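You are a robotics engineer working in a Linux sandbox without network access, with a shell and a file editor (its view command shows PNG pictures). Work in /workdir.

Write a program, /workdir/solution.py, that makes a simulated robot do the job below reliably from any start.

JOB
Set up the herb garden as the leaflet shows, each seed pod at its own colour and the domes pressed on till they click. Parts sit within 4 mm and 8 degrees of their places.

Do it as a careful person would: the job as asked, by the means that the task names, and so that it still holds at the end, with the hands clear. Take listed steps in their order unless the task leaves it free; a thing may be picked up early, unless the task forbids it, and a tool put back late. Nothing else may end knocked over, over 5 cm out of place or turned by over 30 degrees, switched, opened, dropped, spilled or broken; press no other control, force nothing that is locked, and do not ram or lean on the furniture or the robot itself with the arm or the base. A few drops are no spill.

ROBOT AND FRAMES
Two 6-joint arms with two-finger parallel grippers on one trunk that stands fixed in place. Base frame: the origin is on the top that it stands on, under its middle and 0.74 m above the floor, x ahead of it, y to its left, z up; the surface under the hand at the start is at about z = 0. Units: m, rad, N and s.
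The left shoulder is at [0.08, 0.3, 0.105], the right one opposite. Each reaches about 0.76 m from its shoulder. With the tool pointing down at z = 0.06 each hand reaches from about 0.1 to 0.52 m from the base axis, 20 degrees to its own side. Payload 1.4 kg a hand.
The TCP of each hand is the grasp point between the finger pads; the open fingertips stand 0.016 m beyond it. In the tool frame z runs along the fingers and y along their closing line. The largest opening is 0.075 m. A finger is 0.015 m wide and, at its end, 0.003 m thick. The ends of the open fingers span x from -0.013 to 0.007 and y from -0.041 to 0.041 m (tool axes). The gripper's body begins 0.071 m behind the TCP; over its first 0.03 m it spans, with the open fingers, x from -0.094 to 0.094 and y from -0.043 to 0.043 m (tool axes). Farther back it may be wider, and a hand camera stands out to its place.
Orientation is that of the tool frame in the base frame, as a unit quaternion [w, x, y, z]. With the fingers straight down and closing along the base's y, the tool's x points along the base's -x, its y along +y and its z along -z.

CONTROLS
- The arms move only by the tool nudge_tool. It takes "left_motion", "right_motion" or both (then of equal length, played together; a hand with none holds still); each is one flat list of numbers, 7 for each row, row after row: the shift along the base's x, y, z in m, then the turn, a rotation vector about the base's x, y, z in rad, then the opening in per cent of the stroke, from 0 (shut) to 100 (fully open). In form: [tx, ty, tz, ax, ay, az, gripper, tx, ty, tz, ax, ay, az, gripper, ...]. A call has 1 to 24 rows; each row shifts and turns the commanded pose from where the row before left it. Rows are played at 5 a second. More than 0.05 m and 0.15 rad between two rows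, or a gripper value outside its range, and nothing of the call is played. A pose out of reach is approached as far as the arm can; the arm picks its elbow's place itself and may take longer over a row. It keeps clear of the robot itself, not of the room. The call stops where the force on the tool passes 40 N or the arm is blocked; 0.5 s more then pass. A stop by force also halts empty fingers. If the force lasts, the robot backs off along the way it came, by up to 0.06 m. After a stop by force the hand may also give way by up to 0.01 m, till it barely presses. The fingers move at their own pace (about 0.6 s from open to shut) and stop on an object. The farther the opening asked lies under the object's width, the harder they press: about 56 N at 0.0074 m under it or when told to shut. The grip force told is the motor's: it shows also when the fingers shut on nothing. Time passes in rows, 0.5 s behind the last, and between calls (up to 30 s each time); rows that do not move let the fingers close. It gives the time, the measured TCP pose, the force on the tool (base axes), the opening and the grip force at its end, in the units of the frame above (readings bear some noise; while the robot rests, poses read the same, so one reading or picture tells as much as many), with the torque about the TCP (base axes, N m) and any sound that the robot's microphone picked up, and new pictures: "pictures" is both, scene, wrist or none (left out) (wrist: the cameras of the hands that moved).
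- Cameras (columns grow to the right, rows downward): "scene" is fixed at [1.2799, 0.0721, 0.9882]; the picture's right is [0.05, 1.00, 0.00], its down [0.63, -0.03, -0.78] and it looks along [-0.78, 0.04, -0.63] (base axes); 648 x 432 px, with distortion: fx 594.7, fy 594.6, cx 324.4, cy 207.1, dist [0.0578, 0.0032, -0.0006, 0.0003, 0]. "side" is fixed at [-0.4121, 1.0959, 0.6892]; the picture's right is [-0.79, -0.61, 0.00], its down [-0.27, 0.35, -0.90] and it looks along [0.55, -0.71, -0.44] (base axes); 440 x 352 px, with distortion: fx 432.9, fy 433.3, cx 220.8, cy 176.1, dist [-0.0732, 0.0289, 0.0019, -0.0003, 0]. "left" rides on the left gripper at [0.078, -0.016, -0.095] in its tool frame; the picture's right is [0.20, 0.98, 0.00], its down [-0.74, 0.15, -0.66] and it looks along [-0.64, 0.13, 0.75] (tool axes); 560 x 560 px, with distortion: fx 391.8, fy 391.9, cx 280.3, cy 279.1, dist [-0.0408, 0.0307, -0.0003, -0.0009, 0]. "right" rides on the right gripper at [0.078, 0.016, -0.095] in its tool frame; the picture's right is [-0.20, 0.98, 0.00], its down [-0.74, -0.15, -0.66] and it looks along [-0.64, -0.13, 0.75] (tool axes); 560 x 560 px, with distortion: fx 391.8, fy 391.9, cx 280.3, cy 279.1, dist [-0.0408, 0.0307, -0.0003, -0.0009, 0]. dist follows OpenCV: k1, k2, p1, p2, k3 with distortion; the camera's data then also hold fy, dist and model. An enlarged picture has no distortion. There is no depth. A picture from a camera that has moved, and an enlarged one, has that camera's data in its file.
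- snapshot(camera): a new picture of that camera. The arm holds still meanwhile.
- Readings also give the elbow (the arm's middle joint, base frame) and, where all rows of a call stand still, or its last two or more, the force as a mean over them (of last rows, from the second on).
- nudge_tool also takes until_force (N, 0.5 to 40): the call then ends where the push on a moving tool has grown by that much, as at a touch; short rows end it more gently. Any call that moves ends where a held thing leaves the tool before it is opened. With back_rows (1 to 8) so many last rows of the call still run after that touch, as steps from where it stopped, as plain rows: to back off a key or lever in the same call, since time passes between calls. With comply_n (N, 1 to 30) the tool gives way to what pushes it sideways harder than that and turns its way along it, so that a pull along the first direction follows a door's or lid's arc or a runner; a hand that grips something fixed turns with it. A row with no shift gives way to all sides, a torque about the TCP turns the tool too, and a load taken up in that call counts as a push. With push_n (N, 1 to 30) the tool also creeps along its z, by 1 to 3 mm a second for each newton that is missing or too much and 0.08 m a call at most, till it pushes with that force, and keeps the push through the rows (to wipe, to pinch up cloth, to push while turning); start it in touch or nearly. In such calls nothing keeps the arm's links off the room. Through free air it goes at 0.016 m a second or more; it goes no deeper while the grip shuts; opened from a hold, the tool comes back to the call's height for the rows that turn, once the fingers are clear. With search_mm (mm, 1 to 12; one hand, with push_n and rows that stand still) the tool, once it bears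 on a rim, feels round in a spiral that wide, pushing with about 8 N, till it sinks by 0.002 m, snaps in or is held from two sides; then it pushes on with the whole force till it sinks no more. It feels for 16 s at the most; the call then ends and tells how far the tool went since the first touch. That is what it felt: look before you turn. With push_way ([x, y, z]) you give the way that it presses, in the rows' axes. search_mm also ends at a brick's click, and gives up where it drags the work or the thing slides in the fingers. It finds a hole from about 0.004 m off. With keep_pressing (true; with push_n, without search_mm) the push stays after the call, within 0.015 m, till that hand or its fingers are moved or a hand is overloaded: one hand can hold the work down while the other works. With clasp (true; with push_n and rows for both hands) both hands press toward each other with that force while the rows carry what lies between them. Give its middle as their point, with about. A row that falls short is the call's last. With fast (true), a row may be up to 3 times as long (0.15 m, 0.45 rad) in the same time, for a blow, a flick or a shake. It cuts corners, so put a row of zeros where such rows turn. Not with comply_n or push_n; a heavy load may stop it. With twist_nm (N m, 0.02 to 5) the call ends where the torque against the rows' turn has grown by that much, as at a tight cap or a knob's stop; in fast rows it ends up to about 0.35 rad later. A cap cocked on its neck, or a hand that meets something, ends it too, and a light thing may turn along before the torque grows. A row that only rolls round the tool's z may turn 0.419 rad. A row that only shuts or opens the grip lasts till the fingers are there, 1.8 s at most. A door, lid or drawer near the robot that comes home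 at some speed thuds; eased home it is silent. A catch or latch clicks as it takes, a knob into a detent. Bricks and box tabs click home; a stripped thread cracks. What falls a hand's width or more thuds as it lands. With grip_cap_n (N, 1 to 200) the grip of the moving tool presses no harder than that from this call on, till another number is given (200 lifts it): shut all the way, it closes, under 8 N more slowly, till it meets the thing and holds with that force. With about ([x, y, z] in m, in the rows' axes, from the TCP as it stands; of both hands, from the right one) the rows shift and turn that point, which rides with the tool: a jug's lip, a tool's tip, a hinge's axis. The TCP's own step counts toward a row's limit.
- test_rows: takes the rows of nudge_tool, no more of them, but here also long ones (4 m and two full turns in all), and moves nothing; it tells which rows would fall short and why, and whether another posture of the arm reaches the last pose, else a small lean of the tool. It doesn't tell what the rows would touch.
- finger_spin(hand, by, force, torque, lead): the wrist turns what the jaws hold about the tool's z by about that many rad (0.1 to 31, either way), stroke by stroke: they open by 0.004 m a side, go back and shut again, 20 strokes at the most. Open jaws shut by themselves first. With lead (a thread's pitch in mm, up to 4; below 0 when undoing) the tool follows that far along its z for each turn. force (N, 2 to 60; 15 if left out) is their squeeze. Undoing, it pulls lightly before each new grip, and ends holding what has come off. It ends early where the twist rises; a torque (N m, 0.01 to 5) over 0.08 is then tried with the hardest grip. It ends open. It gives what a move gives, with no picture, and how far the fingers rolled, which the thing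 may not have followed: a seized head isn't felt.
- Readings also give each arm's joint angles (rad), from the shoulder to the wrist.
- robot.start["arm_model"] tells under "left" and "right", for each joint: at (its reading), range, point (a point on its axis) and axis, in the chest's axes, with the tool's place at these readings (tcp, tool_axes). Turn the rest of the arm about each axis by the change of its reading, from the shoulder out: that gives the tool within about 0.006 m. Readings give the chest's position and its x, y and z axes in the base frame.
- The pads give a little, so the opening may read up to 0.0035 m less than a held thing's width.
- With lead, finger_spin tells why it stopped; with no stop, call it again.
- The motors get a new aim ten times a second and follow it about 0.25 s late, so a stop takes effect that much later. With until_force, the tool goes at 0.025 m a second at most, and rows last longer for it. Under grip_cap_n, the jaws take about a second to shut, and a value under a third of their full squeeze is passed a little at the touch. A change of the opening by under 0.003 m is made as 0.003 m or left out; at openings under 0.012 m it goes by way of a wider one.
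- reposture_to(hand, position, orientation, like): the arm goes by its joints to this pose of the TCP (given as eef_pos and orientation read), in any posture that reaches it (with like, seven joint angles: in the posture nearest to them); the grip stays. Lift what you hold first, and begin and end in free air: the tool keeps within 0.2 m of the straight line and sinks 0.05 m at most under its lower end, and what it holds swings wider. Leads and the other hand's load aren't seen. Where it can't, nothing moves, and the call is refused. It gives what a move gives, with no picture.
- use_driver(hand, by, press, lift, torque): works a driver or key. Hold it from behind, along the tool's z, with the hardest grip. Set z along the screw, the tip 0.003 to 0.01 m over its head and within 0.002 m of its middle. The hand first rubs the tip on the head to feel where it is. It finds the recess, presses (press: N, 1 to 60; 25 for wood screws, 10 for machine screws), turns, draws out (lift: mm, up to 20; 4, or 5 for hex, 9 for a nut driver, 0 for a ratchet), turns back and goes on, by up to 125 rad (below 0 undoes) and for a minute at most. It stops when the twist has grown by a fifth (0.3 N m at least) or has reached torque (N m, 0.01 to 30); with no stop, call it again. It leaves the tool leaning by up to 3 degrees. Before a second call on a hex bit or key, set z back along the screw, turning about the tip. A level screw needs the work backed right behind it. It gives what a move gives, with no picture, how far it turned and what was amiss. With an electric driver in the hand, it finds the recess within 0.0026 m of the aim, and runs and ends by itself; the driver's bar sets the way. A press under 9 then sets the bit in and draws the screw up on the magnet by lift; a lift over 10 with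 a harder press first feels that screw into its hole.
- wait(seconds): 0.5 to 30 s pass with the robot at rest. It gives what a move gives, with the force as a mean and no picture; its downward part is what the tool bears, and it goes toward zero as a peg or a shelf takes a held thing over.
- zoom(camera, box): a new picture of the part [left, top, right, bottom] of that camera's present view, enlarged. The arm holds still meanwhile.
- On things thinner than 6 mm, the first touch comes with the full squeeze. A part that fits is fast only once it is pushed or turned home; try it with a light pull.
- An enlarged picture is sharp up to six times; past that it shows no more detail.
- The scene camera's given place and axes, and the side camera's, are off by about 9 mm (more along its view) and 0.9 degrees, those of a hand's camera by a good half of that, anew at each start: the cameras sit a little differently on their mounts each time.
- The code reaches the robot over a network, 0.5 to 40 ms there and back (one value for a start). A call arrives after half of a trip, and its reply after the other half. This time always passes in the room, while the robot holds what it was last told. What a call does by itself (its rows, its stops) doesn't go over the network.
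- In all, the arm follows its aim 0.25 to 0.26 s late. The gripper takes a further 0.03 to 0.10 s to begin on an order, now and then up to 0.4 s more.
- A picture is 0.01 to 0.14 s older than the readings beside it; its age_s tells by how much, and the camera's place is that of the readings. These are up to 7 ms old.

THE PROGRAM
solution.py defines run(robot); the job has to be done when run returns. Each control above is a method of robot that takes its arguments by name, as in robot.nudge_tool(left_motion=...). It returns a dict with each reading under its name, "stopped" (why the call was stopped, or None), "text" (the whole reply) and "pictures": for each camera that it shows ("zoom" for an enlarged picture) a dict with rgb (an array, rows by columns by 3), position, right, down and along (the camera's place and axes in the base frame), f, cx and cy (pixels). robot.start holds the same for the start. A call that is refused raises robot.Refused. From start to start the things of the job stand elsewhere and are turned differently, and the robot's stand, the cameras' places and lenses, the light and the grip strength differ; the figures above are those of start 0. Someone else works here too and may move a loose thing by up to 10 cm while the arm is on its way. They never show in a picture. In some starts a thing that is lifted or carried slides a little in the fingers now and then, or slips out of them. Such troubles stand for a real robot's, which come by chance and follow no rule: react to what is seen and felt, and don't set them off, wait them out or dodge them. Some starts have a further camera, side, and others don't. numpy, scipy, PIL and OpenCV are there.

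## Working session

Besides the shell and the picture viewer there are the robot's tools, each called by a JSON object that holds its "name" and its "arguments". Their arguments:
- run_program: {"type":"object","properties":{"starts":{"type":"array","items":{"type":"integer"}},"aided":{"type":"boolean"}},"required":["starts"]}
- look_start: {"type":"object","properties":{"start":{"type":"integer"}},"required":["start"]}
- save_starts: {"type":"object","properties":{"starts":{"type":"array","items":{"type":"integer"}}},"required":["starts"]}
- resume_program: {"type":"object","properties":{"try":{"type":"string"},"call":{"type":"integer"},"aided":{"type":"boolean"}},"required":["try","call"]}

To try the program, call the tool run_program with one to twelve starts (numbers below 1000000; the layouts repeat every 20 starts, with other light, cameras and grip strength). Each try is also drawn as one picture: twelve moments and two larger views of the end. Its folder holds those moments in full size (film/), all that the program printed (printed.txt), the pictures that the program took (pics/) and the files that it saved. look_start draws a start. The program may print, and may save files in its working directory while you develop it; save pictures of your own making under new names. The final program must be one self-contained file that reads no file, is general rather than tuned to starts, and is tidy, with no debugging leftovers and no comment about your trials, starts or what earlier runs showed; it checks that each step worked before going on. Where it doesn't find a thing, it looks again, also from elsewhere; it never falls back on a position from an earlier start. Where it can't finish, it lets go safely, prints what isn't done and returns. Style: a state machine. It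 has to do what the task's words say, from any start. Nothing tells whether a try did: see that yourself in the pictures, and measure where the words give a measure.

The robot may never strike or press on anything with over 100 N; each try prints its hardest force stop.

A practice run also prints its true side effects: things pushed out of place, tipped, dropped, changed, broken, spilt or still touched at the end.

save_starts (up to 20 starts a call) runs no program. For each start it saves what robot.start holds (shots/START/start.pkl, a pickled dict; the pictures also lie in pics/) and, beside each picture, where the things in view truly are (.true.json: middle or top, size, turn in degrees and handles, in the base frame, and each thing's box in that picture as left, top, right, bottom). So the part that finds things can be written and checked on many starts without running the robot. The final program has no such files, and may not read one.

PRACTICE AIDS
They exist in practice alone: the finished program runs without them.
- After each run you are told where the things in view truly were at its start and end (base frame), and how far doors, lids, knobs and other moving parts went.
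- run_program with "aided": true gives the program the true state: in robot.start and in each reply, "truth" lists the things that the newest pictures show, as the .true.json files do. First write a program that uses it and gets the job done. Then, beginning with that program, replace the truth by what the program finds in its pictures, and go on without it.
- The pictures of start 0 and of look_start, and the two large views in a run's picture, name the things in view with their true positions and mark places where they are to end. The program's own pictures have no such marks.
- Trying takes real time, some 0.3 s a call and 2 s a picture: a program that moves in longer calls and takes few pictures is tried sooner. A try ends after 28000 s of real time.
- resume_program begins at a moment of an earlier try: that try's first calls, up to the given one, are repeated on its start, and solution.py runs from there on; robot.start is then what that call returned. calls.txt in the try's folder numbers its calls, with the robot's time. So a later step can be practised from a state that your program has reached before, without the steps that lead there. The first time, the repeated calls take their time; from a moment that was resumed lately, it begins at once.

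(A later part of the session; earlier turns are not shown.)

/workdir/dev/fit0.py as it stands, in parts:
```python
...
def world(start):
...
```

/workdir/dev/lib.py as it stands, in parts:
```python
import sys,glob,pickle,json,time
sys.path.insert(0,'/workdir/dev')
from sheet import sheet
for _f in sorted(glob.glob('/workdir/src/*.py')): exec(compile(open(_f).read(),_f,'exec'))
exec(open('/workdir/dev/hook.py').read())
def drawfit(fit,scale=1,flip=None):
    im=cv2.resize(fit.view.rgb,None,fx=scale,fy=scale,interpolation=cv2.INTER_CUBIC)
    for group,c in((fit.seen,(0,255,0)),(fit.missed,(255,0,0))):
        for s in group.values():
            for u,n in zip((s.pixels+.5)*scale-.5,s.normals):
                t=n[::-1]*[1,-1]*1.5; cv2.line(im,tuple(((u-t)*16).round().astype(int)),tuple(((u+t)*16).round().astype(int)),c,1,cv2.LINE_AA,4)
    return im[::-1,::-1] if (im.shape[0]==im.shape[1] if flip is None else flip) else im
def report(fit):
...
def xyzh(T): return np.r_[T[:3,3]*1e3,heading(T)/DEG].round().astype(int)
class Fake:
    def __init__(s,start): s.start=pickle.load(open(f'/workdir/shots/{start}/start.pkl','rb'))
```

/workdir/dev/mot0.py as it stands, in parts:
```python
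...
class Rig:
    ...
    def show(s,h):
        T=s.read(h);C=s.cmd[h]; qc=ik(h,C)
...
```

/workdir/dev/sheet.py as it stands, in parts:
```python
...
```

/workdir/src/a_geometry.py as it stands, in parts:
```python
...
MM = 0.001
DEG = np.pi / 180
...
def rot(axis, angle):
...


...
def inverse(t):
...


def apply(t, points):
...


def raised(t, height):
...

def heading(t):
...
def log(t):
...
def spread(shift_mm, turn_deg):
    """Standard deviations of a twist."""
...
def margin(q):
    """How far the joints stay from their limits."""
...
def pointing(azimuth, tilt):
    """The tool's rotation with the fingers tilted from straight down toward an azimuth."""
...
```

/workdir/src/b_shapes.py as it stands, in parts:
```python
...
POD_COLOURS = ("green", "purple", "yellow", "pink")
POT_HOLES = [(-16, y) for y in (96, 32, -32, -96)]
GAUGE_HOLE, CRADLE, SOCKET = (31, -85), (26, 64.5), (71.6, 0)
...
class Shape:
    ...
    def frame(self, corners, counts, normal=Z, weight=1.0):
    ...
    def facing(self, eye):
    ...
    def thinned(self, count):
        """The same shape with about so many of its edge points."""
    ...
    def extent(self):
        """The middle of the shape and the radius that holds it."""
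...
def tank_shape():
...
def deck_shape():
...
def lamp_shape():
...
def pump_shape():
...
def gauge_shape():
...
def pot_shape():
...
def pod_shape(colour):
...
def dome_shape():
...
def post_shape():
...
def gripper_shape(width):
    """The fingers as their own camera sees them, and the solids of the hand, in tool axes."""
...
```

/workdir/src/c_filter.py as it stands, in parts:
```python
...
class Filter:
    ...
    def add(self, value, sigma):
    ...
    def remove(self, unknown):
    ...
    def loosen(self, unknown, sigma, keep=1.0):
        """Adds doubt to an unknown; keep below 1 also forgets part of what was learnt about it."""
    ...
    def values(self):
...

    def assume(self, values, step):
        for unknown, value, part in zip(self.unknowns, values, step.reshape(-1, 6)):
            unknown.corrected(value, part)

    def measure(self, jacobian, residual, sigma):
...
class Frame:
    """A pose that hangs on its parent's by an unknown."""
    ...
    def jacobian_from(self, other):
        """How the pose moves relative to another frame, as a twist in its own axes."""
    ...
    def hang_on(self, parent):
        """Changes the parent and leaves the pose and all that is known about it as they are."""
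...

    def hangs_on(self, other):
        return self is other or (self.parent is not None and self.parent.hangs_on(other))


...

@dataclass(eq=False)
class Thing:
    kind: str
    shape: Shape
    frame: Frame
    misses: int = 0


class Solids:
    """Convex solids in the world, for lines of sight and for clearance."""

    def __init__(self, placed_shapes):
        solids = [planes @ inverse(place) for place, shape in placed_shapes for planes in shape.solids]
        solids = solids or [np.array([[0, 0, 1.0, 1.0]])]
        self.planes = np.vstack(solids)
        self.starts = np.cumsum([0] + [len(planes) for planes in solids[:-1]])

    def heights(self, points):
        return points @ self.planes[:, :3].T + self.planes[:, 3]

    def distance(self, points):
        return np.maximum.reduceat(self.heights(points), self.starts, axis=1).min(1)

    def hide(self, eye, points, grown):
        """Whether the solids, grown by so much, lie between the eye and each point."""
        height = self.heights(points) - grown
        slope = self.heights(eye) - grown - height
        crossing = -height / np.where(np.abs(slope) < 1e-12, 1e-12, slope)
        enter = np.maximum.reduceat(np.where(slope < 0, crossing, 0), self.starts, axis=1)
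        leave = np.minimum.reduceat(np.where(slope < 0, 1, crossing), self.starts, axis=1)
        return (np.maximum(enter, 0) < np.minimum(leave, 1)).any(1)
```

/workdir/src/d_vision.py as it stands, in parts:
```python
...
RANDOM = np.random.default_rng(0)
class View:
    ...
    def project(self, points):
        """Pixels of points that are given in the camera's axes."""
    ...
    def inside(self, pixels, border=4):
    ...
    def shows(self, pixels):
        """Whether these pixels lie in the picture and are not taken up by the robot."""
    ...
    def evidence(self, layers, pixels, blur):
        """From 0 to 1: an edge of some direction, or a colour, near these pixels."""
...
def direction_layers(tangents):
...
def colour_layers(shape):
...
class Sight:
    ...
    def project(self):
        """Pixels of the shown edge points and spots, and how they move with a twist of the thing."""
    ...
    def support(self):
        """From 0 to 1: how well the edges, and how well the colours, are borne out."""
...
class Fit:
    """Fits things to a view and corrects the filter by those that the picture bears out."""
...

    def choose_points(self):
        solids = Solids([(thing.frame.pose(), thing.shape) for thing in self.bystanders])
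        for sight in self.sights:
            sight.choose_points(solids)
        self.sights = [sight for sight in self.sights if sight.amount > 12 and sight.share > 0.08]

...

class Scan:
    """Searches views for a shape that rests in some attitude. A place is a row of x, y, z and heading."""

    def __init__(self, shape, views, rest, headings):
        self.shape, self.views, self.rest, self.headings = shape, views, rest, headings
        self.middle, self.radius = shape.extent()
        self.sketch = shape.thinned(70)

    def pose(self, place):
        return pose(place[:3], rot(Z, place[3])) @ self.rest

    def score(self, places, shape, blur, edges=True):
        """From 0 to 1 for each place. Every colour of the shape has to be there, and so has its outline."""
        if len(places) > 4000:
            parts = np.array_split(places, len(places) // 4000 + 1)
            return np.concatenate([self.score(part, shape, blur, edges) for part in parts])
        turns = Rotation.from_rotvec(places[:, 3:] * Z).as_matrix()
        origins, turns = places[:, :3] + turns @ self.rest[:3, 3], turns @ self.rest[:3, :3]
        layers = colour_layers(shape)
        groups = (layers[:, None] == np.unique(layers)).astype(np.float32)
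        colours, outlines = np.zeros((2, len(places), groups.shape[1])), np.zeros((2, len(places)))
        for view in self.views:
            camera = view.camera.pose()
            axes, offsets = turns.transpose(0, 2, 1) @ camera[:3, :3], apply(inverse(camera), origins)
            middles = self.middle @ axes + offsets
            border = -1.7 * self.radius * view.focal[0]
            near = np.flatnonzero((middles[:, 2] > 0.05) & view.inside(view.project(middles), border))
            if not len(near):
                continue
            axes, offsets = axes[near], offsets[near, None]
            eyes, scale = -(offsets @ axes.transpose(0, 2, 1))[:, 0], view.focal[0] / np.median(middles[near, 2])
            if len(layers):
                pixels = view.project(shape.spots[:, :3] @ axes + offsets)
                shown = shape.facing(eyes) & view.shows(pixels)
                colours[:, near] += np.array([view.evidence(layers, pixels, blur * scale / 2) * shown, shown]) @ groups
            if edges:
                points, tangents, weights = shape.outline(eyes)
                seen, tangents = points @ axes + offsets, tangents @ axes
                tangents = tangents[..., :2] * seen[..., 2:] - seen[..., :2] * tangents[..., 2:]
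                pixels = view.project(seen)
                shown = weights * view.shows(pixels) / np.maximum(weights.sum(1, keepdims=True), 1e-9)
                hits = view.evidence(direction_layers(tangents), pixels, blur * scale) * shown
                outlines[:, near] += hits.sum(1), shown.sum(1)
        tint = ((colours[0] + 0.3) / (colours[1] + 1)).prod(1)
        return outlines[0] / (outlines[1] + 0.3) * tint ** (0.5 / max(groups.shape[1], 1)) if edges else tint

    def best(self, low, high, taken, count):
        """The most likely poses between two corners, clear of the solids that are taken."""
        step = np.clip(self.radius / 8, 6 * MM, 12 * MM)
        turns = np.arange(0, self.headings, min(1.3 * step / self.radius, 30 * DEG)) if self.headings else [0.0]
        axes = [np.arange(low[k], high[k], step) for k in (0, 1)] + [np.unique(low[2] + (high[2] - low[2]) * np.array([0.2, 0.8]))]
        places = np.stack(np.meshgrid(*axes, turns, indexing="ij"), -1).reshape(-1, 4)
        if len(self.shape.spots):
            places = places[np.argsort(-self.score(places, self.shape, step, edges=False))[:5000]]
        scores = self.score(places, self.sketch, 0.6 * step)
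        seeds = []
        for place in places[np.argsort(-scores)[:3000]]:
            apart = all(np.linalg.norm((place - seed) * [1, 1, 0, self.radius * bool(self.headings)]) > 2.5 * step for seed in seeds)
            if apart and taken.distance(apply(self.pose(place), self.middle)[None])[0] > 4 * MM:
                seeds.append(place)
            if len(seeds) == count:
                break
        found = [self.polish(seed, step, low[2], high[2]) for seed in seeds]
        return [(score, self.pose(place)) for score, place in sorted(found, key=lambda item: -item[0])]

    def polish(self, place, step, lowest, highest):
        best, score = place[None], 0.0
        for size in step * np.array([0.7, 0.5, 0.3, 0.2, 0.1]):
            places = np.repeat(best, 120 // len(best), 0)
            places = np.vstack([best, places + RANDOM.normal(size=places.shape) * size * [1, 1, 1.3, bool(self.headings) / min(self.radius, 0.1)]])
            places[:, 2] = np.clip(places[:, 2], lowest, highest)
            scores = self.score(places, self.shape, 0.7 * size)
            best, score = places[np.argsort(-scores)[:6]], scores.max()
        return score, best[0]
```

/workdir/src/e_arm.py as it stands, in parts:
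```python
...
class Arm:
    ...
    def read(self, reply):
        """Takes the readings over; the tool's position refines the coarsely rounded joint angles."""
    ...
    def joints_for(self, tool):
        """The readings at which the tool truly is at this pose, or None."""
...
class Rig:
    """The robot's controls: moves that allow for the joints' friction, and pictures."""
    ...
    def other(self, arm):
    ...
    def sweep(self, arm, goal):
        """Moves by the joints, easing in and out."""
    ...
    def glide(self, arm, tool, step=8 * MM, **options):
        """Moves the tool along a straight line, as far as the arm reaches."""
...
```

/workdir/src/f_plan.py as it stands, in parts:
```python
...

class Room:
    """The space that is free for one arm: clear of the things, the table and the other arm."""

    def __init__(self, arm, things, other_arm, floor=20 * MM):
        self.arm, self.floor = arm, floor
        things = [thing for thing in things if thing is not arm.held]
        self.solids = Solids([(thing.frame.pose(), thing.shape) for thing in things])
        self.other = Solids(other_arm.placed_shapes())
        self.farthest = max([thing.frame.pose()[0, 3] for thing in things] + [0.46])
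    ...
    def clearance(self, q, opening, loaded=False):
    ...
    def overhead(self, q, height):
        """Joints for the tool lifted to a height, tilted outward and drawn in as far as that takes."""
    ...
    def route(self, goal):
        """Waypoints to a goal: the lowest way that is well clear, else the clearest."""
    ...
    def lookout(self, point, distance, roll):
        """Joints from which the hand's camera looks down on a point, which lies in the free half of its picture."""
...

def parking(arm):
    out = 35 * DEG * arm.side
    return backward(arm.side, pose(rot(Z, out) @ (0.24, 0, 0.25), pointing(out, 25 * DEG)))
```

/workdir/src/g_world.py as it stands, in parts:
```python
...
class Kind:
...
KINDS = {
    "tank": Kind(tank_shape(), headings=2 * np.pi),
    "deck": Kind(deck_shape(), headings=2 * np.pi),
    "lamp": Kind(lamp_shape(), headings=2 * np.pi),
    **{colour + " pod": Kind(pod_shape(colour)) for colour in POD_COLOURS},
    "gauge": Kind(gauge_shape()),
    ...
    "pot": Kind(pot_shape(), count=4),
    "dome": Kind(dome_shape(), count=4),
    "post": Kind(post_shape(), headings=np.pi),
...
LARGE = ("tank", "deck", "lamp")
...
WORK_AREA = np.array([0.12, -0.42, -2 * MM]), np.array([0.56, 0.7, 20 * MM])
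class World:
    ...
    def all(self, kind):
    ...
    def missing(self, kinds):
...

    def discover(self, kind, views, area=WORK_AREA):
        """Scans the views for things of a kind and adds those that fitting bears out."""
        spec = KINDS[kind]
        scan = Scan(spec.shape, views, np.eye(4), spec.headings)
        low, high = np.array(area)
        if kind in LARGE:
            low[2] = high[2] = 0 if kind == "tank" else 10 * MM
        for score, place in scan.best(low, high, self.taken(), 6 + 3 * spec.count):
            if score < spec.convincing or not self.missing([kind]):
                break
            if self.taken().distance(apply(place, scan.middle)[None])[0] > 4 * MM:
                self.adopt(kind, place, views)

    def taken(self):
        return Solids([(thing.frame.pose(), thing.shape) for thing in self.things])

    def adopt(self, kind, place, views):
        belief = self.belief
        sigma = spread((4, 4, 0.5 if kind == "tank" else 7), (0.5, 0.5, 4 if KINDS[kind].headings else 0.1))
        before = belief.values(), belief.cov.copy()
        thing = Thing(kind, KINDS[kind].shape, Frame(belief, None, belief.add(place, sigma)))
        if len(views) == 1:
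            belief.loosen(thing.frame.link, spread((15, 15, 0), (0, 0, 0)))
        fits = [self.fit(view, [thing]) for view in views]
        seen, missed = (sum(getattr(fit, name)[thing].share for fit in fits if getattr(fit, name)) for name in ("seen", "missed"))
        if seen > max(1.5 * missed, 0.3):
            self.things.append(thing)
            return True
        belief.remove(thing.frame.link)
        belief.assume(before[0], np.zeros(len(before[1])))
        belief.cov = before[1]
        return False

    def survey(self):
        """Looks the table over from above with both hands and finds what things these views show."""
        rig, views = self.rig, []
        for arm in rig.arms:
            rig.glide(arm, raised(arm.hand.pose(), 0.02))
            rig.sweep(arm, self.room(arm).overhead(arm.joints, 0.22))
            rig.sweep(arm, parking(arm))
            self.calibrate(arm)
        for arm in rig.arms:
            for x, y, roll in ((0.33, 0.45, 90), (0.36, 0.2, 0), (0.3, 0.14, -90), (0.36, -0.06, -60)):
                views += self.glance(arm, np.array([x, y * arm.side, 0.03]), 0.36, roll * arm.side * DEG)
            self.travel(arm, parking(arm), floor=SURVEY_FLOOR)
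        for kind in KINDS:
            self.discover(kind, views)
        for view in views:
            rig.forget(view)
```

View /workdir/pics/a.png

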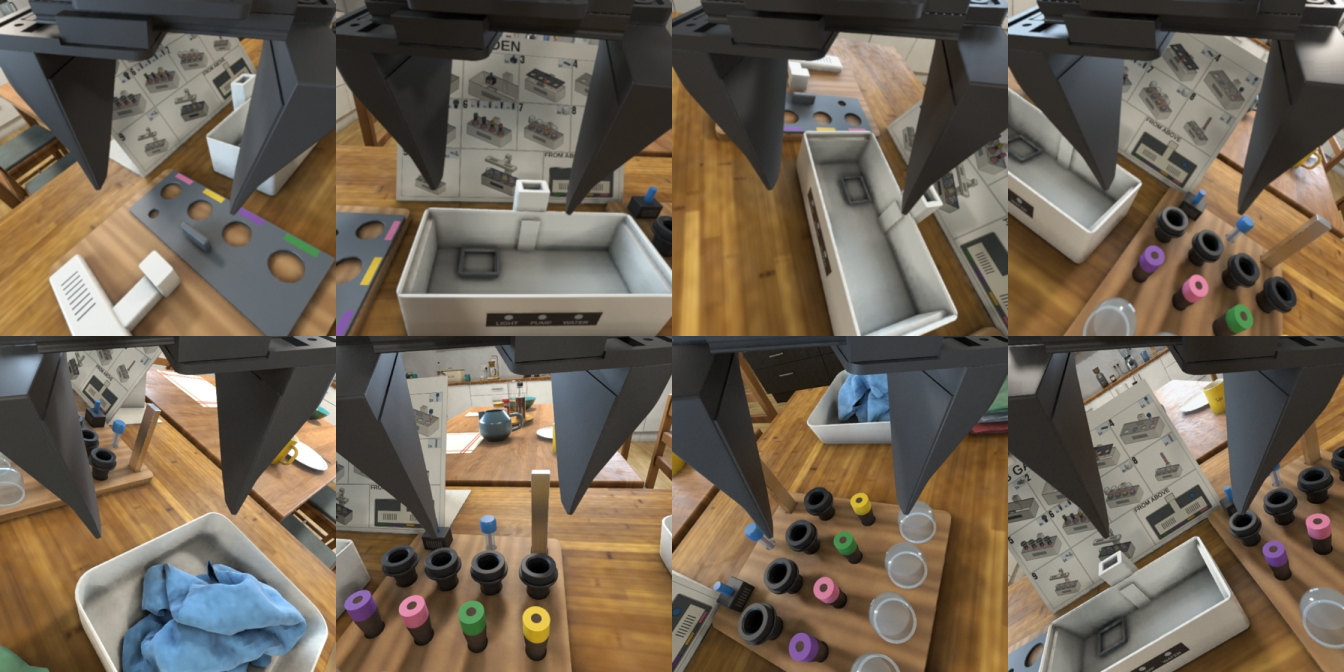

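```bash
cd /workdir && python - <<'E'
f='src/d_vision.py'
s=open(f).read()
a=s.index('class Scan:')
s=s[:a]+'''class Scan:
    """Searches a view for a shape that rests in some attitude. A place is a row of x, y, z and heading."""

    def __init__(self, shape, view, rest, headings):
        self.shape, self.view, self.rest, self.headings = shape, view, rest, headings
        self.camera = view.camera.pose()
        points = apply(rest, shape.outline(X)[0])
        self.middle, self.radius = shape.extent()
        self.swing = np.hypot(*points[:, :2].T).max()
        self.step = np.clip(self.radius / 8, 6 * MM, 12 * MM)

    def pose(self, place):
        return pose(place[:3], rot(Z, place[3])) @ self.rest

    def score(self, places, shape, blur, edges=True):
        """From 0 to 1 for each place. Every colour of the shape has to be there, and so has its outline."""
        if len(places) > 4000:
            parts = np.array_split(places, len(places) // 4000 + 1)
            return np.concatenate([self.score(part, shape, blur, edges) for part in parts])
        view, turns = self.view, Rotation.from_rotvec(places[:, 3:] * Z).as_matrix()
        axes = (turns @ self.rest[:3, :3]).transpose(0, 2, 1) @ self.camera[:3, :3]
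        offsets = apply(inverse(self.camera), places[:, :3] + turns @ self.rest[:3, 3])[:, None]
        eyes = -(offsets @ axes.transpose(0, 2, 1))[:, 0]
        blur *= view.focal[0] / np.median(np.linalg.norm(eyes - self.middle, axis=1))
        layers = colour_layers(shape)
        groups = (layers[:, None] == np.unique(layers)).astype(float)
        pixels = view.project(shape.spots[:, :3] @ axes + offsets)
        shown = shape.facing(eyes) & view.shows(pixels)
        tint = (((view.evidence(layers, pixels, blur / 2) * shown) @ groups + 0.3) / (shown @ groups + 1)).prod(1)
        if not edges:
            return tint
        points, tangents, weights = shape.outline(eyes)
        seen, tangents = points @ axes + offsets, tangents @ axes
        tangents = tangents[..., :2] * seen[..., 2:] - seen[..., :2] * tangents[..., 2:]
        pixels = view.project(seen)
        shown = weights * view.shows(pixels) / np.maximum(weights.sum(1, keepdims=True), 1e-9)
        outline = (view.evidence(direction_layers(tangents), pixels, blur) * shown).sum(1) / (shown.sum(1) + 0.3)
        return outline * tint ** (0.5 / max(groups.shape[1], 1))

    def places(self, low, high):
        """A grid of the places between two corners that lie in the picture."""
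        heights = np.unique(low[2] + (high[2] - low[2]) * np.array([0.2, 0.8]))
        grid = np.stack(np.meshgrid(*(np.arange(low[k], high[k], self.step) for k in (0, 1)), heights), -1).reshape(-1, 3)
        seen = apply(inverse(self.camera), grid + Z * apply(self.rest, self.middle)[2])
        grid = grid[(seen[:, 2] > 0.05) & self.view.inside(self.view.project(seen))]
        turns = np.arange(0, self.headings, min(1.3 * self.step / self.swing, 30 * DEG)) if self.headings else [0.0]
        return np.column_stack([np.repeat(grid, len(turns), 0), np.tile(turns, len(grid))])

    def best(self, low, high, taken, count):
        """The most likely poses between two corners, clear of the solids that are taken, with their scores."""
        places, step = self.places(low, high), self.step
        if not len(places):
            return []
        rough = self.score(places, self.shape.thinned(20), step, edges=not len(self.shape.spots))
        places = places[np.argsort(-rough)[:2500]]
        scale, seeds = np.array([1, 1, 0, self.swing]), []
        for place in places[np.argsort(-self.score(places, self.shape.thinned(70), 0.6 * step))[:400]]:
            apart = all(np.linalg.norm((place - seed) * scale) > 3.5 * step for seed in seeds)
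            if apart and taken.distance(apply(self.pose(place), self.middle)[None])[0] > 4 * MM:
                seeds.append(place)
            if len(seeds) == count:
                break
        return [self.polish(seed, low[2], high[2]) for seed in seeds]

    def polish(self, place, lowest, highest):
        best, score = place[None], 0.0
        scale = np.array([1, 1, 1.3, bool(self.headings) / min(self.swing, 0.1)])
        for size in self.step * np.array([0.7, 0.45, 0.3, 0.2]):
            places = np.repeat(best, 96 // len(best), 0)
            places = np.vstack([best, places + RANDOM.normal(size=places.shape) * size * scale])
            places[:, 2] = np.clip(places[:, 2], lowest, highest)
            scores = self.score(places, self.shape.thinned(130), max(0.7 * size, self.radius / 50))
            best, score = places[np.argsort(-scores)[:6]], scores.max()
        return score, self.pose(best[0])
'''
open(f,'w').write(s)
f='src/c_filter.py'
s=open(f).read()
s=s.replace('''    def assume(self''','''    def state(self):
        return self.values(), self.cov.copy()

    def restore(self, state):
        self.assume(state[0], np.zeros(len(state[1])))
        self.cov = state[1].copy()

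    def assume(self''')
open(f,'w').write(s)
f='src/g_world.py'
s=open(f).read()
a=s.index('    def discover('); b=s.index('    def survey(')
s=s[:a]+'''    def discover(self, kind, views, area=WORK_AREA):
        """Scans the views for things of a kind and adds those that fitting bears out."""
        spec, taken = KINDS[kind], self.taken()
        low, high = np.array(area)
        if kind in LARGE:
            low[2] = high[2] = 0 if kind == "tank" else 12 * MM
        found = [(score, inverse(view.camera.pose()) @ place, view) for view in views
                 for score, place in Scan(spec.shape, view, np.eye(4), spec.headings).best(low, high, taken, 2 + spec.count)]
        for score, seen, view in sorted(found, key=lambda item: -item[0])[:6 + 4 * spec.count]:
            place = view.camera.pose() @ seen
            if self.missing([kind]) and self.taken().distance(apply(place, spec.shape.extent()[0])[None])[0] > 4 * MM:
                self.adopt(kind, place, view, views)

    def taken(self):
        return Solids([(thing.frame.pose(), thing.shape) for thing in self.things])

    def adopt(self, kind, place, first, views):
        """Takes a thing up at a pose found in one view, if that view and the others bear it out."""
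        belief, before = self.belief, self.belief.state()
        place = pose(place[:3, 3] * [1, 1, kind != "tank"], rot(Z, heading(place)))
        sigma = spread((4, 4, 5), (2, 2, 4) if KINDS[kind].headings else (2, 2, 0.1))
        thing = Thing(kind, KINDS[kind].shape, Frame(belief, first.camera, belief.add(inverse(first.camera.pose()) @ place, sigma)))
        thing.frame.hang_on(None)
        thing.frame.pin(None, place, spread((50, 50, 0.5 if kind == "tank" else 8), (0.4, 0.4, 50)))
        supports, shares = [], []
        for view in sorted(views, key=lambda view: view is not first):
            fit = self.fit(view, [thing])
            if view is first and (thing not in fit.seen or fit.seen[thing].support()[0] < 0.42):
                break
            for sight in (*fit.seen.values(), *fit.missed.values()):
                supports.append(sight.support()[0] * (thing in fit.seen))
                shares.append(sight.share)
        print('     ', kind, xyzh(thing.frame.pose()), np.round(np.array(supports) * 100), np.round(np.array(shares) * 10))
        if sum(shares) > 0.35 and np.average(supports, weights=shares) > 0.42:
            self.things.append(thing)
            return True
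        belief.remove(thing.frame.link)
        belief.restore(before)
        return False

'''+s[b:]
s=s.replace('''    "tank": Kind(tank_shape(), headings=2 * np.pi),
    "deck": Kind(deck_shape(), headings=2 * np.pi),
    "lamp": Kind(lamp_shape(), headings=2 * np.pi),
''','').replace('''    "dome": Kind(dome''','''    "tank": Kind(tank_shape(), headings=2 * np.pi),
    "deck": Kind(deck_shape(), headings=2 * np.pi),
    "lamp": Kind(lamp_shape(), headings=2 * np.pi),
    "dome": Kind(dome''')
open(f,'w').write(s)
f='src/c_filter.py'
s=open(f).read()
s=s.replace('''    def hangs_on(self''','''    def pin(self, other, local, sigma):
        """Takes it as measured that the pose relative to another frame is this one."""
        relative = inverse(other.pose()) @ self.pose() if other else self.pose()
        self.belief.measure(self.jacobian_from(other), log(inverse(relative) @ local), sigma)

    def hangs_on(self''')
open(f,'w').write(s)
E
cat > dev/t.py <<'E'
exec(open('/workdir/dev/lib.py').read())
for run in sys.argv[1:]:
    w,views=pickle.load(open(f'runs/{run}/s2.pkl','rb'))
    for k in KINDS:
        t=time.time(); w.discover(k,views); print(k,round(time.time()-t,1),*[xyzh(t.frame.pose()) for t in w.all(k)])
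E
python dev/t.py 010_start24 010_start30 | sed 's/\. / /g; s/  */ /g'
```

```text
 green pod [ 313 -171 1 0] [73 76 70.] [10 9 10.]
green pod 1.9 [ 313 -171 1 0]
 purple pod [322 -45 4 0] [78 69 65 69.] [10 10 10 10.]
purple pod 1.0 [322 -45 4 0]
 yellow pod [ 321 -231 3 0] [72 0 64.] [10 2 10.]
yellow pod 1.0 [ 321 -231 3 0]
 pink pod [ 321 -106 4 0] [78 75 72 78.] [10 10 10 10.]
pink pod 1.0 [ 321 -106 4 0]
 gauge [ 478 -151 -2 1] [67 76 58.] [10 10 10.]
gauge 0.8 [ 478 -151 -2 1]
 pump [481 -71 7 -1] [72 65 57 84 44.] [10 10 6 10 10.]
pump 3.5 [481 -71 7 -1]
 pot [ 399 -175 -2 0] [56 49 0 59 57.] [7 9 2 9 8.]
 pot [ 400 -114 -1 0] [59 52 59 47.] [8 9 9 4.]
 pot [ 399 -237 -2 0] [56 49 59 59 61.] [9 9 9 8 3.]
 pot [402 -49 -1 0] [62 43 54 59 54.] [8 5 9 8 9.]
pot 1.5 [ 400 -173 -2 0] [ 401 -111 -1 0] [ 399 -236 -2 0] [402 -49 -1 0]
 tank [352 157 0 -2] [71 57 75 68 67.] [6 1 7 8 3.]
tank 4.0 [352 157 0 -2]
 deck [334 393 17 87] [70 77 61 86.] [9 4 4 1.]
deck 2.3 [334 393 17 87]
 lamp [338 478 20 -93] [80.] [6.]
lamp 3.0 [338 478 20 -93]
 dome [ 246 -168 19 0] [93.] [10.]
 dome [ 246 -107 20 0] [94.] [10.]
 dome [ 245 -231 18 0] [93.] [10.]
 dome [ 441 -167 -2 0] [] []
 dome [454 -56 2 0] [47 0 0 0 32.] [4 4 2 4 3.]
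 dome [436 -51 22 0] [43 0 0 0.] [5 5 5 5.]
 dome [ 429 -190 20 0] [] []
 dome [457 -64 -2 0] [] []
 dome [441 -57 18 0] [] []
 dome [ 457 -142 -2 0] [] []
 dome [ 439 -132 16 0] [] []
 dome [ 456 -154 -2 0] [] []
 dome [432 -42 20 0] [47 0 0 0 0.] [5 4 4 2 4.]
 dome [ 454 -128 1 0] [] []
 dome [ 436 -122 20 0] [49 0 0.] [4 5 5.]
 dome [ 428 -190 4 0] [46 35 0 0.] [3 3 4 2.]
 dome [435 -88 24 0] [43 78 0 0 0.] [3 2 5 6 4.]
 dome [460 -76 0 0] [] []
 dome [ 447 -115 0 0] [] []
 dome [453 11 -1 0] [] []
 dome [437 -11 21 0] [] []
dome 1.7 [ 246 -168 19 0] [ 246 -107 20 0] [ 245 -231 18 0]
 post [ 490 -234 -4 3] [74 0 0.] [10 10 4.]
 post [ 480 -241 1 173] [77 37 30.] [10 10 4.]
post 2.0 [ 480 -241 1 173]
 green pod [ 304 -168 4 -3] [76 73 76 72.] [10 10 10 10.]
green pod 1.9 [ 304 -168 4 -3]
 purple pod [305 -42 7 0] [72 68 89 72.] [10 7 2 10.]
purple pod 1.0 [305 -42 7 0]
 yellow pod [ 304 -230 5 0] [73 68.] [10 10.]
yellow pod 1.0 [ 304 -230 5 0]
 pink pod [ 305 -105 6 0] [76 74 78 79.] [10 10 10 10.]
pink pod 1.0 [ 305 -105 6 0]
 gauge [ 460 -155 5 0] [75 57 63 97 64.] [10 4 6 3 6.]
gauge 0.9 [ 460 -155 5 0]
 pump [466 -68 13 -1] [92 62 75 0 73.] [ 9 10 10 5 8.]
pump 3.4 [466 -68 13 -1]
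 pot [ 385 -110 3 0] [57 48 62 36.] [9 8 8 7.]
 pot [ 382 -234 2 0] [57 58 34 60 55.] [9 9 4 9 9.]
 pot [384 -46 2 0] [67 43 53 63 63.] [8 9 9 9 7.]
 pot [ 383 -170 3 0] [62 57 61 57.] [9 9 9 9.]
pot 1.5 [ 383 -108 3 0] [ 382 -232 2 0] [384 -46 3 0] [ 383 -170 3 0]
 tank [332 154 0 3] [66 65 73 70 67.] [8 2 6 4 6.]
tank 4.4 [332 154 0 3]
 deck [308 410 17 87] [73 77 71.] [10 6 4.]
deck 2.5 [308 410 17 87]
 lamp [316 495 14 -94] [75.] [5.]
lamp 3.3 [316 495 14 -94]
 dome [227 -39 18 0] [96 89.] [10 4.]
 dome [ 228 -163 18 0] [96 0.] [10 3.]
 dome [ 227 -228 13 0] [94 62.] [10 7.]
 dome [ 226 -103 16 0] [96 72 95.] [10 3 6.]
dome 1.5 [225 -41 18 0] [ 226 -165 17 0] [ 227 -228 13 0] [ 226 -103 16 0]
 post [ 470 -227 -3 179] [76 0 0 0 0.] [10 8 2 5 4.]
 post [ 471 -227 -3 -2] [76 0 0 0 0.] [10 8 3 5 4.]
 post [ 456 -226 3 1] [66 55 82 0 0.] [9 7 3 5 4.]
post 2.3 [ 456 -226 3 1]
```

```bash
cd /workdir && cat > src/g_world.py <<'E'
# ----------------------------------------------------------------------------------------------
# Finding the things and keeping them in sight.

SURVEY_FLOOR = 0.16
WORK_AREA = np.array([0.12, -0.42, -2 * MM]), np.array([0.56, 0.7, 20 * MM])


class World:
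    def __init__(self, robot):
        self.belief = Filter()
        self.rig = Rig(robot, self.belief)
        self.things = []

    def all(self, kind):
        return [thing for thing in self.things if thing.kind == kind]

    def missing(self, kind):
        return len(self.all(kind)) < KINDS[kind].count

    def forget(self, thing):
        self.things.remove(thing)
        self.belief.remove(thing.frame.link)

    def room(self, arm, without=None, **options):
        return Room(arm, [thing for thing in self.things if thing is not without], self.rig.other(arm), **options)

    def travel(self, arm, goal, **options):
        return all(self.rig.sweep(arm, q) for q in self.room(arm, **options).route(goal))

    def park(self, arm, **options):
        return np.abs(arm.joints - parking(arm)).max() < 5 * DEG or self.travel(arm, parking(arm), **options)

    def fit(self, view, things=None):
        things = self.things if things is None else things
        return Fit(self.belief, view, things, [thing for thing in self.things if thing not in things])

    def observe(self, view, *wanted):
        """Fits all things to a view. Wanted ones that fit poorly are also sought somewhat farther off."""
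        before = self.belief.state()
        fit = self.fit(view)
        for thing in wanted:
            if (thing in fit.seen or thing in fit.missed) and fit.support(thing) < KINDS[thing.kind].convincing:
                first = self.belief.state()
                self.belief.restore(before)
                self.belief.loosen(thing.frame.link, KINDS[thing.kind].doubt(thing.frame.parent is not None))
                loosened, second = self.belief.state(), self.fit(view)
                if second.support(thing) > fit.support(thing) + 0.08:
                    fit, before = second, loosened
                else:
                    self.belief.restore(first)
        return fit

    def calibrate(self, arm):
        """Finds how the hand's camera sits, from the fingers in its picture."""
        gripper = Thing("gripper", gripper_shape(arm.width), arm.hand)
        return bool(Fit(self.belief, self.rig.view(arm.name), [gripper]).seen)

    def glance(self, arm, point, distance, roll=0.0, floor=SURVEY_FLOOR):
        """Points the hand's camera at a place and returns the view, if it gets there."""
        q = self.room(arm, floor=floor).lookout(point, distance, roll)
        if q is None or not self.travel(arm, q, floor=floor):
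            return []
        return [self.rig.view(arm.name, keep=True)]

    def discover(self, kind, views, area=WORK_AREA):
        """Scans the views for things of a kind and adds those that fitting bears out."""
        spec, taken = KINDS[kind], self.taken()
        low, high = np.array(area)
        if spec.large:
            low[2] = high[2] = 0 if kind == "tank" else 12 * MM
        found = [(score, inverse(view.camera.pose()) @ place, view) for view in views
                 for score, place in Scan(spec.shape, view, np.eye(4), spec.headings).best(low, high, taken, 2 + spec.count)]
        for _, seen, view in sorted(found, key=lambda item: -item[0])[:6 + 3 * spec.count]:
            place = view.camera.pose() @ seen
            if self.missing(kind) and self.taken().distance(apply(place, spec.shape.extent()[0])[None])[0] > 4 * MM:
                self.adopt(kind, place, view, views)

    def taken(self):
        return Solids([(thing.frame.pose(), thing.shape) for thing in self.things])

    def adopt(self, kind, place, first, views):
        """Takes a thing up at a pose found in one view, if that view and the others bear it out."""
        belief, spec, before = self.belief, KINDS[kind], self.belief.state()
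        link = belief.add(inverse(first.camera.pose()) @ place, spread(7, (2, 2, 4 if spec.headings else 0.1)))
        thing = Thing(kind, spec.shape, Frame(belief, first.camera, link))
        thing.frame.hang_on(None)
        level = pose((*place[:2, 3], 0 if kind == "tank" else 10 * MM), rot(Z, heading(place)))
        thing.frame.pin(None, level, spread((99, 99, 0.5 if kind == "tank" else 7), (0.4, 0.4, 99)))
        supports, shares = [], []
        for view in sorted(views, key=lambda view: view is not first):
            fit = self.fit(view, [thing])
            if view is first and fit.support(thing) < spec.convincing:
                break
            supports.append(fit.support(thing))
            shares.append(fit.share(thing))
        if sum(shares) > 0.35 and np.average(supports, weights=shares) > 0.7 * spec.convincing:
            self.things.append(thing)
            return True
        belief.remove(link)
        belief.restore(before)
        return False

    def survey(self):
        """Looks the table over from above with both hands and finds what things these views show."""
        rig, views = self.rig, []
        for arm in rig.arms:
            rig.glide(arm, raised(arm.hand.pose(), 0.02))
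            rig.sweep(arm, self.room(arm).overhead(arm.joints, 0.22))
            rig.sweep(arm, parking(arm))
            self.calibrate(arm)
        for arm in rig.arms:
            for x, y, roll in ((0.33, 0.47, 90), (0.36, 0.2, 0), (0.28, 0.11, -90), (0.36, -0.06, -60)):
                views += self.glance(arm, np.array([x, y * arm.side, 0.03]), 0.36, roll * arm.side * DEG)
            self.park(arm, floor=SURVEY_FLOOR)
        for kind in KINDS:
            self.discover(kind, views)
        for view in views:
            rig.forget(view)


E
python - <<'E'
def sub(f,a,b,n=1):
    s=open(f).read(); assert a in s,(f,a); open(f,'w').write(s.replace(a,b,n))
sub('src/d_vision.py','''    def choose_points(self):
        solids = Solids([(thing.frame''','''    def support(self, thing):
        return self.seen[thing].support()[0] if thing in self.seen else 0.0

    def share(self, thing):
        """How much of the thing's outline should be in plain view."""
        sight = self.seen.get(thing) or self.missed.get(thing)
        return sight.share if sight else 0.0

    def choose_points(self):
        solids = Solids([(thing.frame''')
s=open('src/b_shapes.py').read().rstrip('\n')
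s+='''


@dataclass
class Kind:
    """What there is to know about a kind of part, in millimetres, degrees and newtons."""
    shape: Shape
    convincing: float             # the share of its outline that a good fit bears out, at the least
    headings: float = 0.0         # the turn after which it looks the same again; 0 for a round thing
    count: int = 1
    large: bool = False
    grip: tuple = (0, 0, 0)       # the point that goes between the pads
    width: float = 0.0
    azimuths: tuple = tuple(range(0, 360, 15))    # from which the tool may take it
    squeeze: float = 10.0
    depth: float = 0.0            # how far it sinks into its seat
    hover: float = 0.0            # how high over its seat it arrives
    push: float = 0.0

    def doubt(self, attached):
        """How far it may have slid or been shifted and still be followed."""
        if self.large:
            return spread((5, 5, 2), (3, 3, 3) if attached else (0.3, 0.3, 3))
        return spread(4, (5, 5, 5 if self.headings else 0.1))


KINDS = {
    **{colour + " pod": Kind(pod_shape(colour), 0.55, grip=(0, 0, 60), width=25.2, squeeze=7, depth=48, hover=65, push=4)
       for colour in POD_COLOURS},
    "gauge": Kind(gauge_shape(), 0.5, grip=(0, 0, 63), width=24.8, depth=50.2, hover=68, push=6),
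    "pump": Kind(pump_shape(), 0.5, np.pi, grip=(0, 0, 47), width=11.8, squeeze=20, depth=8.5, hover=85, push=8),
    "pot": Kind(pot_shape(), 0.42, count=4, grip=(0, 0, 57), width=42, squeeze=7, depth=42.5, hover=60, push=4),
    "tank": Kind(tank_shape(), 0.5, 2 * np.pi, large=True),
    "deck": Kind(deck_shape(), 0.5, 2 * np.pi, large=True, grip=(23, 0, 19), width=9.8, azimuths=(90, 270),
                 squeeze=40, depth=9, hover=48, push=8),
    "lamp": Kind(lamp_shape(), 0.5, 2 * np.pi, large=True, grip=(-48, 0, 12.5), width=28.8, azimuths=(0, 180),
                 squeeze=40, depth=15, hover=35, push=10),
    "dome": Kind(dome_shape(), 0.62, count=4, grip=(0, 0, 20), width=48, squeeze=7, depth=14, hover=42, push=5),
    "post": Kind(post_shape(), 0.5, np.pi, grip=(0, 0, 90), width=14, azimuths=(90, 270), squeeze=25, depth=45, hover=62, push=10),
}


'''
open('src/b_shapes.py','w').write(s)
f='src/f_plan.py'
sub(f,'''def parking(arm):''','''    def effort(self, tool, opening, rise):
        """How awkward it is to work at a pose, to back off from it and to rise from it; inf where it can't be done."""
        joints = [self.arm.joints_for(place) for place in (tool, raised(tool, rise), backed(tool, STANDOFF))]
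        slack = min(margin(q) for q in joints)
        if slack < 0.06:
            return np.inf
        gap = min(self.clearance(q, opening) for q in joints)
        if gap < 1 * MM:
            return np.inf
        return 0.06 / min(slack, 0.4) + 6 * MM / min(gap, 12 * MM) + 0.25 * abs(joints[0][5]) + 0.5 * abs(joints[0][4] - np.pi / 2)


def backed(tool, distance):
    return tool @ pose(-distance * Z)


def parking(arm):''')
s=open(f).read().replace("None)\n\n\n    def effort","None)\n\n    def effort").rstrip('\n')
s=s.replace('class Room:','''PAD = 8 * MM         # from the TCP to the middle of the pads
STANDOFF = 45 * MM
PLAY = 14 * MM       # by which the fingers open wider than a part


class Room:''',1)
s+='''


@dataclass
class Plan:
    cost: float
    arm: Arm
    grip: np.ndarray    # the tool in the part's frame
    goal: np.ndarray    # where the part is to go


def plan_transfer(rooms, spec, start, goal, rise):
    """The easiest way for one of the arms to take a part at its start and bring it to its goal, or None."""
    best, opening = None, spec.width * MM + PLAY
    for tilt, room in itertools.product(np.arange(0, 76, 5) * DEG, rooms):
        base = tilt / (20 * DEG)
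        if best and best.cost < base + 1.5:
            break
        grips = [backed(pose(np.array(spec.grip) * MM, pointing(a * DEG, tilt)), PAD) for a in spec.azimuths]
        takes = [room.effort(start @ grip, opening, rise) for grip in grips]
        if min(takes) == np.inf:
            continue
        puts = [room.effort(goal @ grip, opening, spec.hover * MM) for grip in grips]
        for i, j in itertools.product(range(len(grips)), repeat=2):
            turn = (spec.azimuths[j] - spec.azimuths[i]) * DEG
            cost = base + takes[i] + puts[j]
            if cost < (best.cost if best else np.inf) and (turn == 0 or spec.turnable(turn)):
                best = Plan(cost, room.arm, grips[i], goal @ pose(rotation=rot(Z, turn)))
    return best


'''
open(f,'w').write(s)
sub('src/b_shapes.py','''    def doubt(self''','''    def turnable(self, turn):
        """Whether it fits its seat just as well when turned by this much."""
        return not self.headings or (self.reversible and abs(np.sin(turn)) < 0.01)

    def doubt(self''')
sub('src/b_shapes.py','''    large: bool = False
''','''    large: bool = False
    reversible: bool = False
''')
sub('src/b_shapes.py','''0.5, np.pi, grip=(0, 0, 90)''','''0.5, np.pi, reversible=True, grip=(0, 0, 90)''')
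E
cat > dev/t.py <<'E'
exec(open('/workdir/dev/lib.py').read())
import fit0
for st in (0,4,7,11):
    w=World(Fake(st)); cols=iter(['purple','pink','green','yellow'])
    for a in w.rig.arms: a.chain.joints=parking(a)
    for n,T in fit0.world(st):
        if n=='tray': continue
        if n=='pod': n=next(cols)+' pod'
        w.things.append(Thing(n,KINDS[n].shape,Frame(w.belief,None,w.belief.add(T,spread(1,1)))))
    tank=w.all('tank')[0].frame.pose(); P=lambda *a: pose(np.array(a)*MM); deck=tank@P(0,0,67)
    steps=[('pump',0,tank@P(*CRADLE,3.5)),('deck',0,deck),('gauge',0,deck@P(*GAUGE_HOLE,-45.2))]
    pots=[deck@P(*h,-37.5) for h in POT_HOLES]
    steps+=[('pot',i,p) for i,p in enumerate(pots)]+[(c+' pod',0,p@P(0,0,2)) for c,p in zip(POD_COLOURS,pots)]+[('dome',i,p@P(0,0,44)) for i,p in enumerate(pots)]
    steps+=[('post',0,tank@P(*SOCKET,60)),('lamp',0,tank@P(*SOCKET,190))]
    t0=time.time(); out=[]
    for k,i,g in steps:
        th=w.all(k)[i]; p=plan_transfer([w.room(a,th,floor=th.frame.pose()[2,3]) for a in w.rig.arms],KINDS[k],th.frame.pose(),g,25*MM)
        if p:
            a,b=th.frame.pose()@p.grip,p.goal@p.grip
            out.append(f"{k}:{p.arm.name[0]} c{p.cost:.1f} t{np.arccos(-a[2,2])/DEG:.0f} az{np.arctan2(-a[1,0],-a[0,0])/DEG:.0f}>{np.arctan2(-b[1,0],-b[0,0])/DEG:.0f}")
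        else: out.append(k+':NONE')
        th.frame.link.value=g
    print(st,round(time.time()-t0,1),' | '.join(out))
E
python dev/t.py
```

```text
0 4.7 pump:l c3.3 t30 az-15>-17 | deck:l c2.3 t0 az-1>-92 | gauge:r c4.5 t20 az75>58 | pot:l c3.1 t15 az-45>-32 | pot:l c3.5 t25 az-45>-32 | pot:r c3.6 t25 az45>58 | pot:r c3.3 t20 az-0>58 | green pod:NONE | purple pod:NONE | yellow pod:NONE | pink pod:NONE | dome:l c2.1 t5 az-75>-17 | dome:l c2.2 t10 az-60>-47 | dome:r c3.0 t20 az60>58 | dome:r c2.5 t15 az15>58 | post:NONE | lamp:NONE
4 4.8 pump:l c3.4 t30 az-15>-16 | deck:l c2.5 t0 az-3>-91 | gauge:l c5.1 t40 az-45>-31 | pot:l c3.1 t15 az-45>-31 | pot:l c3.5 t25 az-45>-16 | pot:r c3.8 t25 az45>59 | pot:r c3.4 t20 az-0>59 | green pod:NONE | purple pod:NONE | yellow pod:NONE | pink pod:NONE | dome:l c2.1 t5 az-75>-1 | dome:l c2.2 t10 az-60>-46 | dome:l c3.2 t20 az-75>-31 | dome:r c2.7 t15 az15>59 | post:NONE | lamp:NONE
7 4.9 pump:l c3.4 t30 az-15>-15 | deck:l c2.4 t0 az2>-90 | gauge:l c5.1 t40 az-45>-30 | pot:l c3.1 t15 az-45>-30 | pot:l c3.5 t25 az-45>-30 | pot:r c3.7 t25 az45>60 | pot:r c3.4 t20 az-0>60 | green pod:NONE | purple pod:NONE | yellow pod:NONE | pink pod:NONE | dome:l c2.1 t5 az-75>-15 | dome:l c2.2 t10 az-60>-45 | dome:l c3.1 t15 az-75>-105 | dome:r c2.7 t15 az15>60 | post:NONE | lamp:NONE
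11 4.9 pump:l c3.4 t30 az-15>-22 | deck:l c2.4 t0 az2>-97 | gauge:r c4.8 t20 az75>53 | pot:l c3.2 t15 az-45>-37 | pot:l c3.4 t25 az-45>-22 | pot:r c3.9 t25 az45>53 | pot:r c3.3 t20 az-0>53 | green pod:NONE | purple pod:NONE | yellow pod:NONE | pink pod:NONE | dome:l c2.1 t5 az-75>-7 | dome:l c2.3 t10 az-60>-52 | dome:l c3.2 t20 az-75>-37 | dome:r c2.7 t15 az15>53 | post:NONE | lamp:NONE
```

```bash
cd /workdir && cat >> dev/t.py <<'E'
    if st==0:
      for k,g in (('post',tank@P(*SOCKET,60)),('lamp',tank@P(*SOCKET,190))):
        th=w.all(k)[0]; T0=dict(fit0.world(st))[k]
        for a in w.rig.arms:
          r=w.room(a,th,floor=0.004)
          for az in (0,90,180,270):
            for tilt in (0,15,30,45,60,70):
              G=backed(pose(np.array(KINDS[k].grip)*MM,pointing(az*DEG,tilt*DEG)),PAD); o=[]
              for T,rise in((T0,.025),(g,KINDS[k].hover*MM)):
                qs=[a.joints_for(x) for x in(T@G,raised(T@G,rise),backed(T@G,STANDOFF))]
                o.append([int(margin(q)*100) for q in qs]+[int(r.clearance(q,KINDS[k].width*MM+PLAY)*1e3) for q in qs if q is not None])
              if max(min(x[:3]) for x in o)>-10: print(k,a.name,az,tilt,o)
      break
E
python dev/t.py | tail -n +2
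```

```text
post left 0 15 [[-100, -100, -100], [28, 0, 10, -17, -4, -4]]
post left 0 30 [[-100, -100, -100], [60, 34, 43, -7, -4, -4]]
post left 0 45 [[-100, -100, -100], [92, 68, 75, -17, -4, -1]]
post left 0 60 [[-100, -100, -100], [75, 99, 77, -22, -4, -14]]
post left 0 70 [[-100, -100, -100], [56, 79, 56, -14, -4, -18]]
post left 270 30 [[-100, -100, -100], [23, -4, 2, -9, -4, -4]]
post left 270 45 [[-100, -100, -100], [30, 4, 7, -14, -3, 4]]
post left 270 60 [[-16, -100, 25, -25, 10], [32, 7, 1, -9, -3, 9]]
post left 270 70 [[45, 37, 66, -6, 5, 7], [27, 3, -11, -1, -2, 9]]
post right 0 15 [[45, 34, 29, 59, 68, 86], [-100, -100, -100]]
post right 0 30 [[84, 74, 70, 79, 94, 118], [-100, -100, -100]]
post right 0 45 [[98, 106, 98, 80, 94, 112], [-100, -100, -100]]
post right 0 60 [[68, 75, 63, 50, 75, 73], [37, -100, 26, -22, -14]]
post right 0 70 [[50, 57, 41, 26, 51, 41], [43, 35, 38, -14, -4, -18]]
post right 90 0 [[13, 2, -7, 66, 75, 82], [-100, -100, -100]]
post right 90 15 [[19, 8, 0, 66, 75, 81], [-100, -100, -100]]
post right 90 30 [[21, 11, 1, 64, 72, 77], [-100, -100, -100]]
post right 90 45 [[19, 9, -3, 60, 68, 71], [45, -100, 45, -14, 4]]
post right 90 60 [[8, -1, -18, 50, 63, 62], [91, 67, 86, -9, -3, 9]]
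post right 90 70 [[-10, -19, -39, 26, 51, 41], [82, 82, 75, -1, -2, 9]]
post right 270 0 [[17, 6, -2, 66, 75, 82], [-100, -100, -100]]
lamp left 0 30 [[-43, -43, -46, 14, 39, 53], [36, 21, 18, 24, 31, 50]]
lamp left 0 45 [[-58, -58, -62, 14, 39, 46], [64, 50, 44, 31, 31, 63]]
lamp left 0 60 [[-75, -75, -100, -14, 10], [89, 82, 72, 32, 32, 71]]
lamp left 0 70 [[-93, -105, -100, -39, -14], [70, 76, 59, 32, 33, 74]]
lamp left 90 0 [[46, 37, 30, 15, 40, 60], [-13, -29, -34, 11, 23, 33]]
lamp left 90 15 [[71, 61, 54, 14, 39, 58], [-30, -48, -56, 11, 22, 31]]
lamp left 90 30 [[95, 85, 77, 14, 39, 53], [-51, -73, -100, 11, 22]]
lamp left 90 45 [[77, 84, 82, 14, 39, 46], [-74, -106, -100, 11, 22]]
lamp left 90 60 [[58, 64, 58, -14, 10, 7], [-99, -100, -100, 9]]
lamp left 90 70 [[46, 49, 39, -39, -14, -23], [-113, -100, -100, 11]]
lamp left 180 0 [[47, 37, 30, 15, 40, 60], [-53, -53, -53, 33, 34, 34]]
lamp left 180 15 [[70, 60, 53, 14, 39, 58], [-62, -62, -71, 24, 33, 31]]
lamp left 180 30 [[92, 82, 74, 14, 39, 53], [-74, -100, -100, 20]]
lamp left 180 45 [[80, 87, 83, 14, 39, 46], [-100, -100, -100]]
lamp left 180 60 [[61, 61, 54, -14, 10, 7], [-100, -100, -100]]
lamp left 180 70 [[44, 44, 35, -39, -14, -23], [-100, -100, -100]]
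lamp right 0 70 [[-100, -100, -100], [37, 9, 16, 30, 31, 5]]
lamp right 90 45 [[-100, -100, -100], [39, 0, 36, 11, 22, 19]]
lamp right 90 60 [[-100, -100, -100], [92, 75, 93, 9, 23, 20]]
lamp right 90 70 [[-100, -100, -100], [89, 89, 83, 11, 24, 21]]
```

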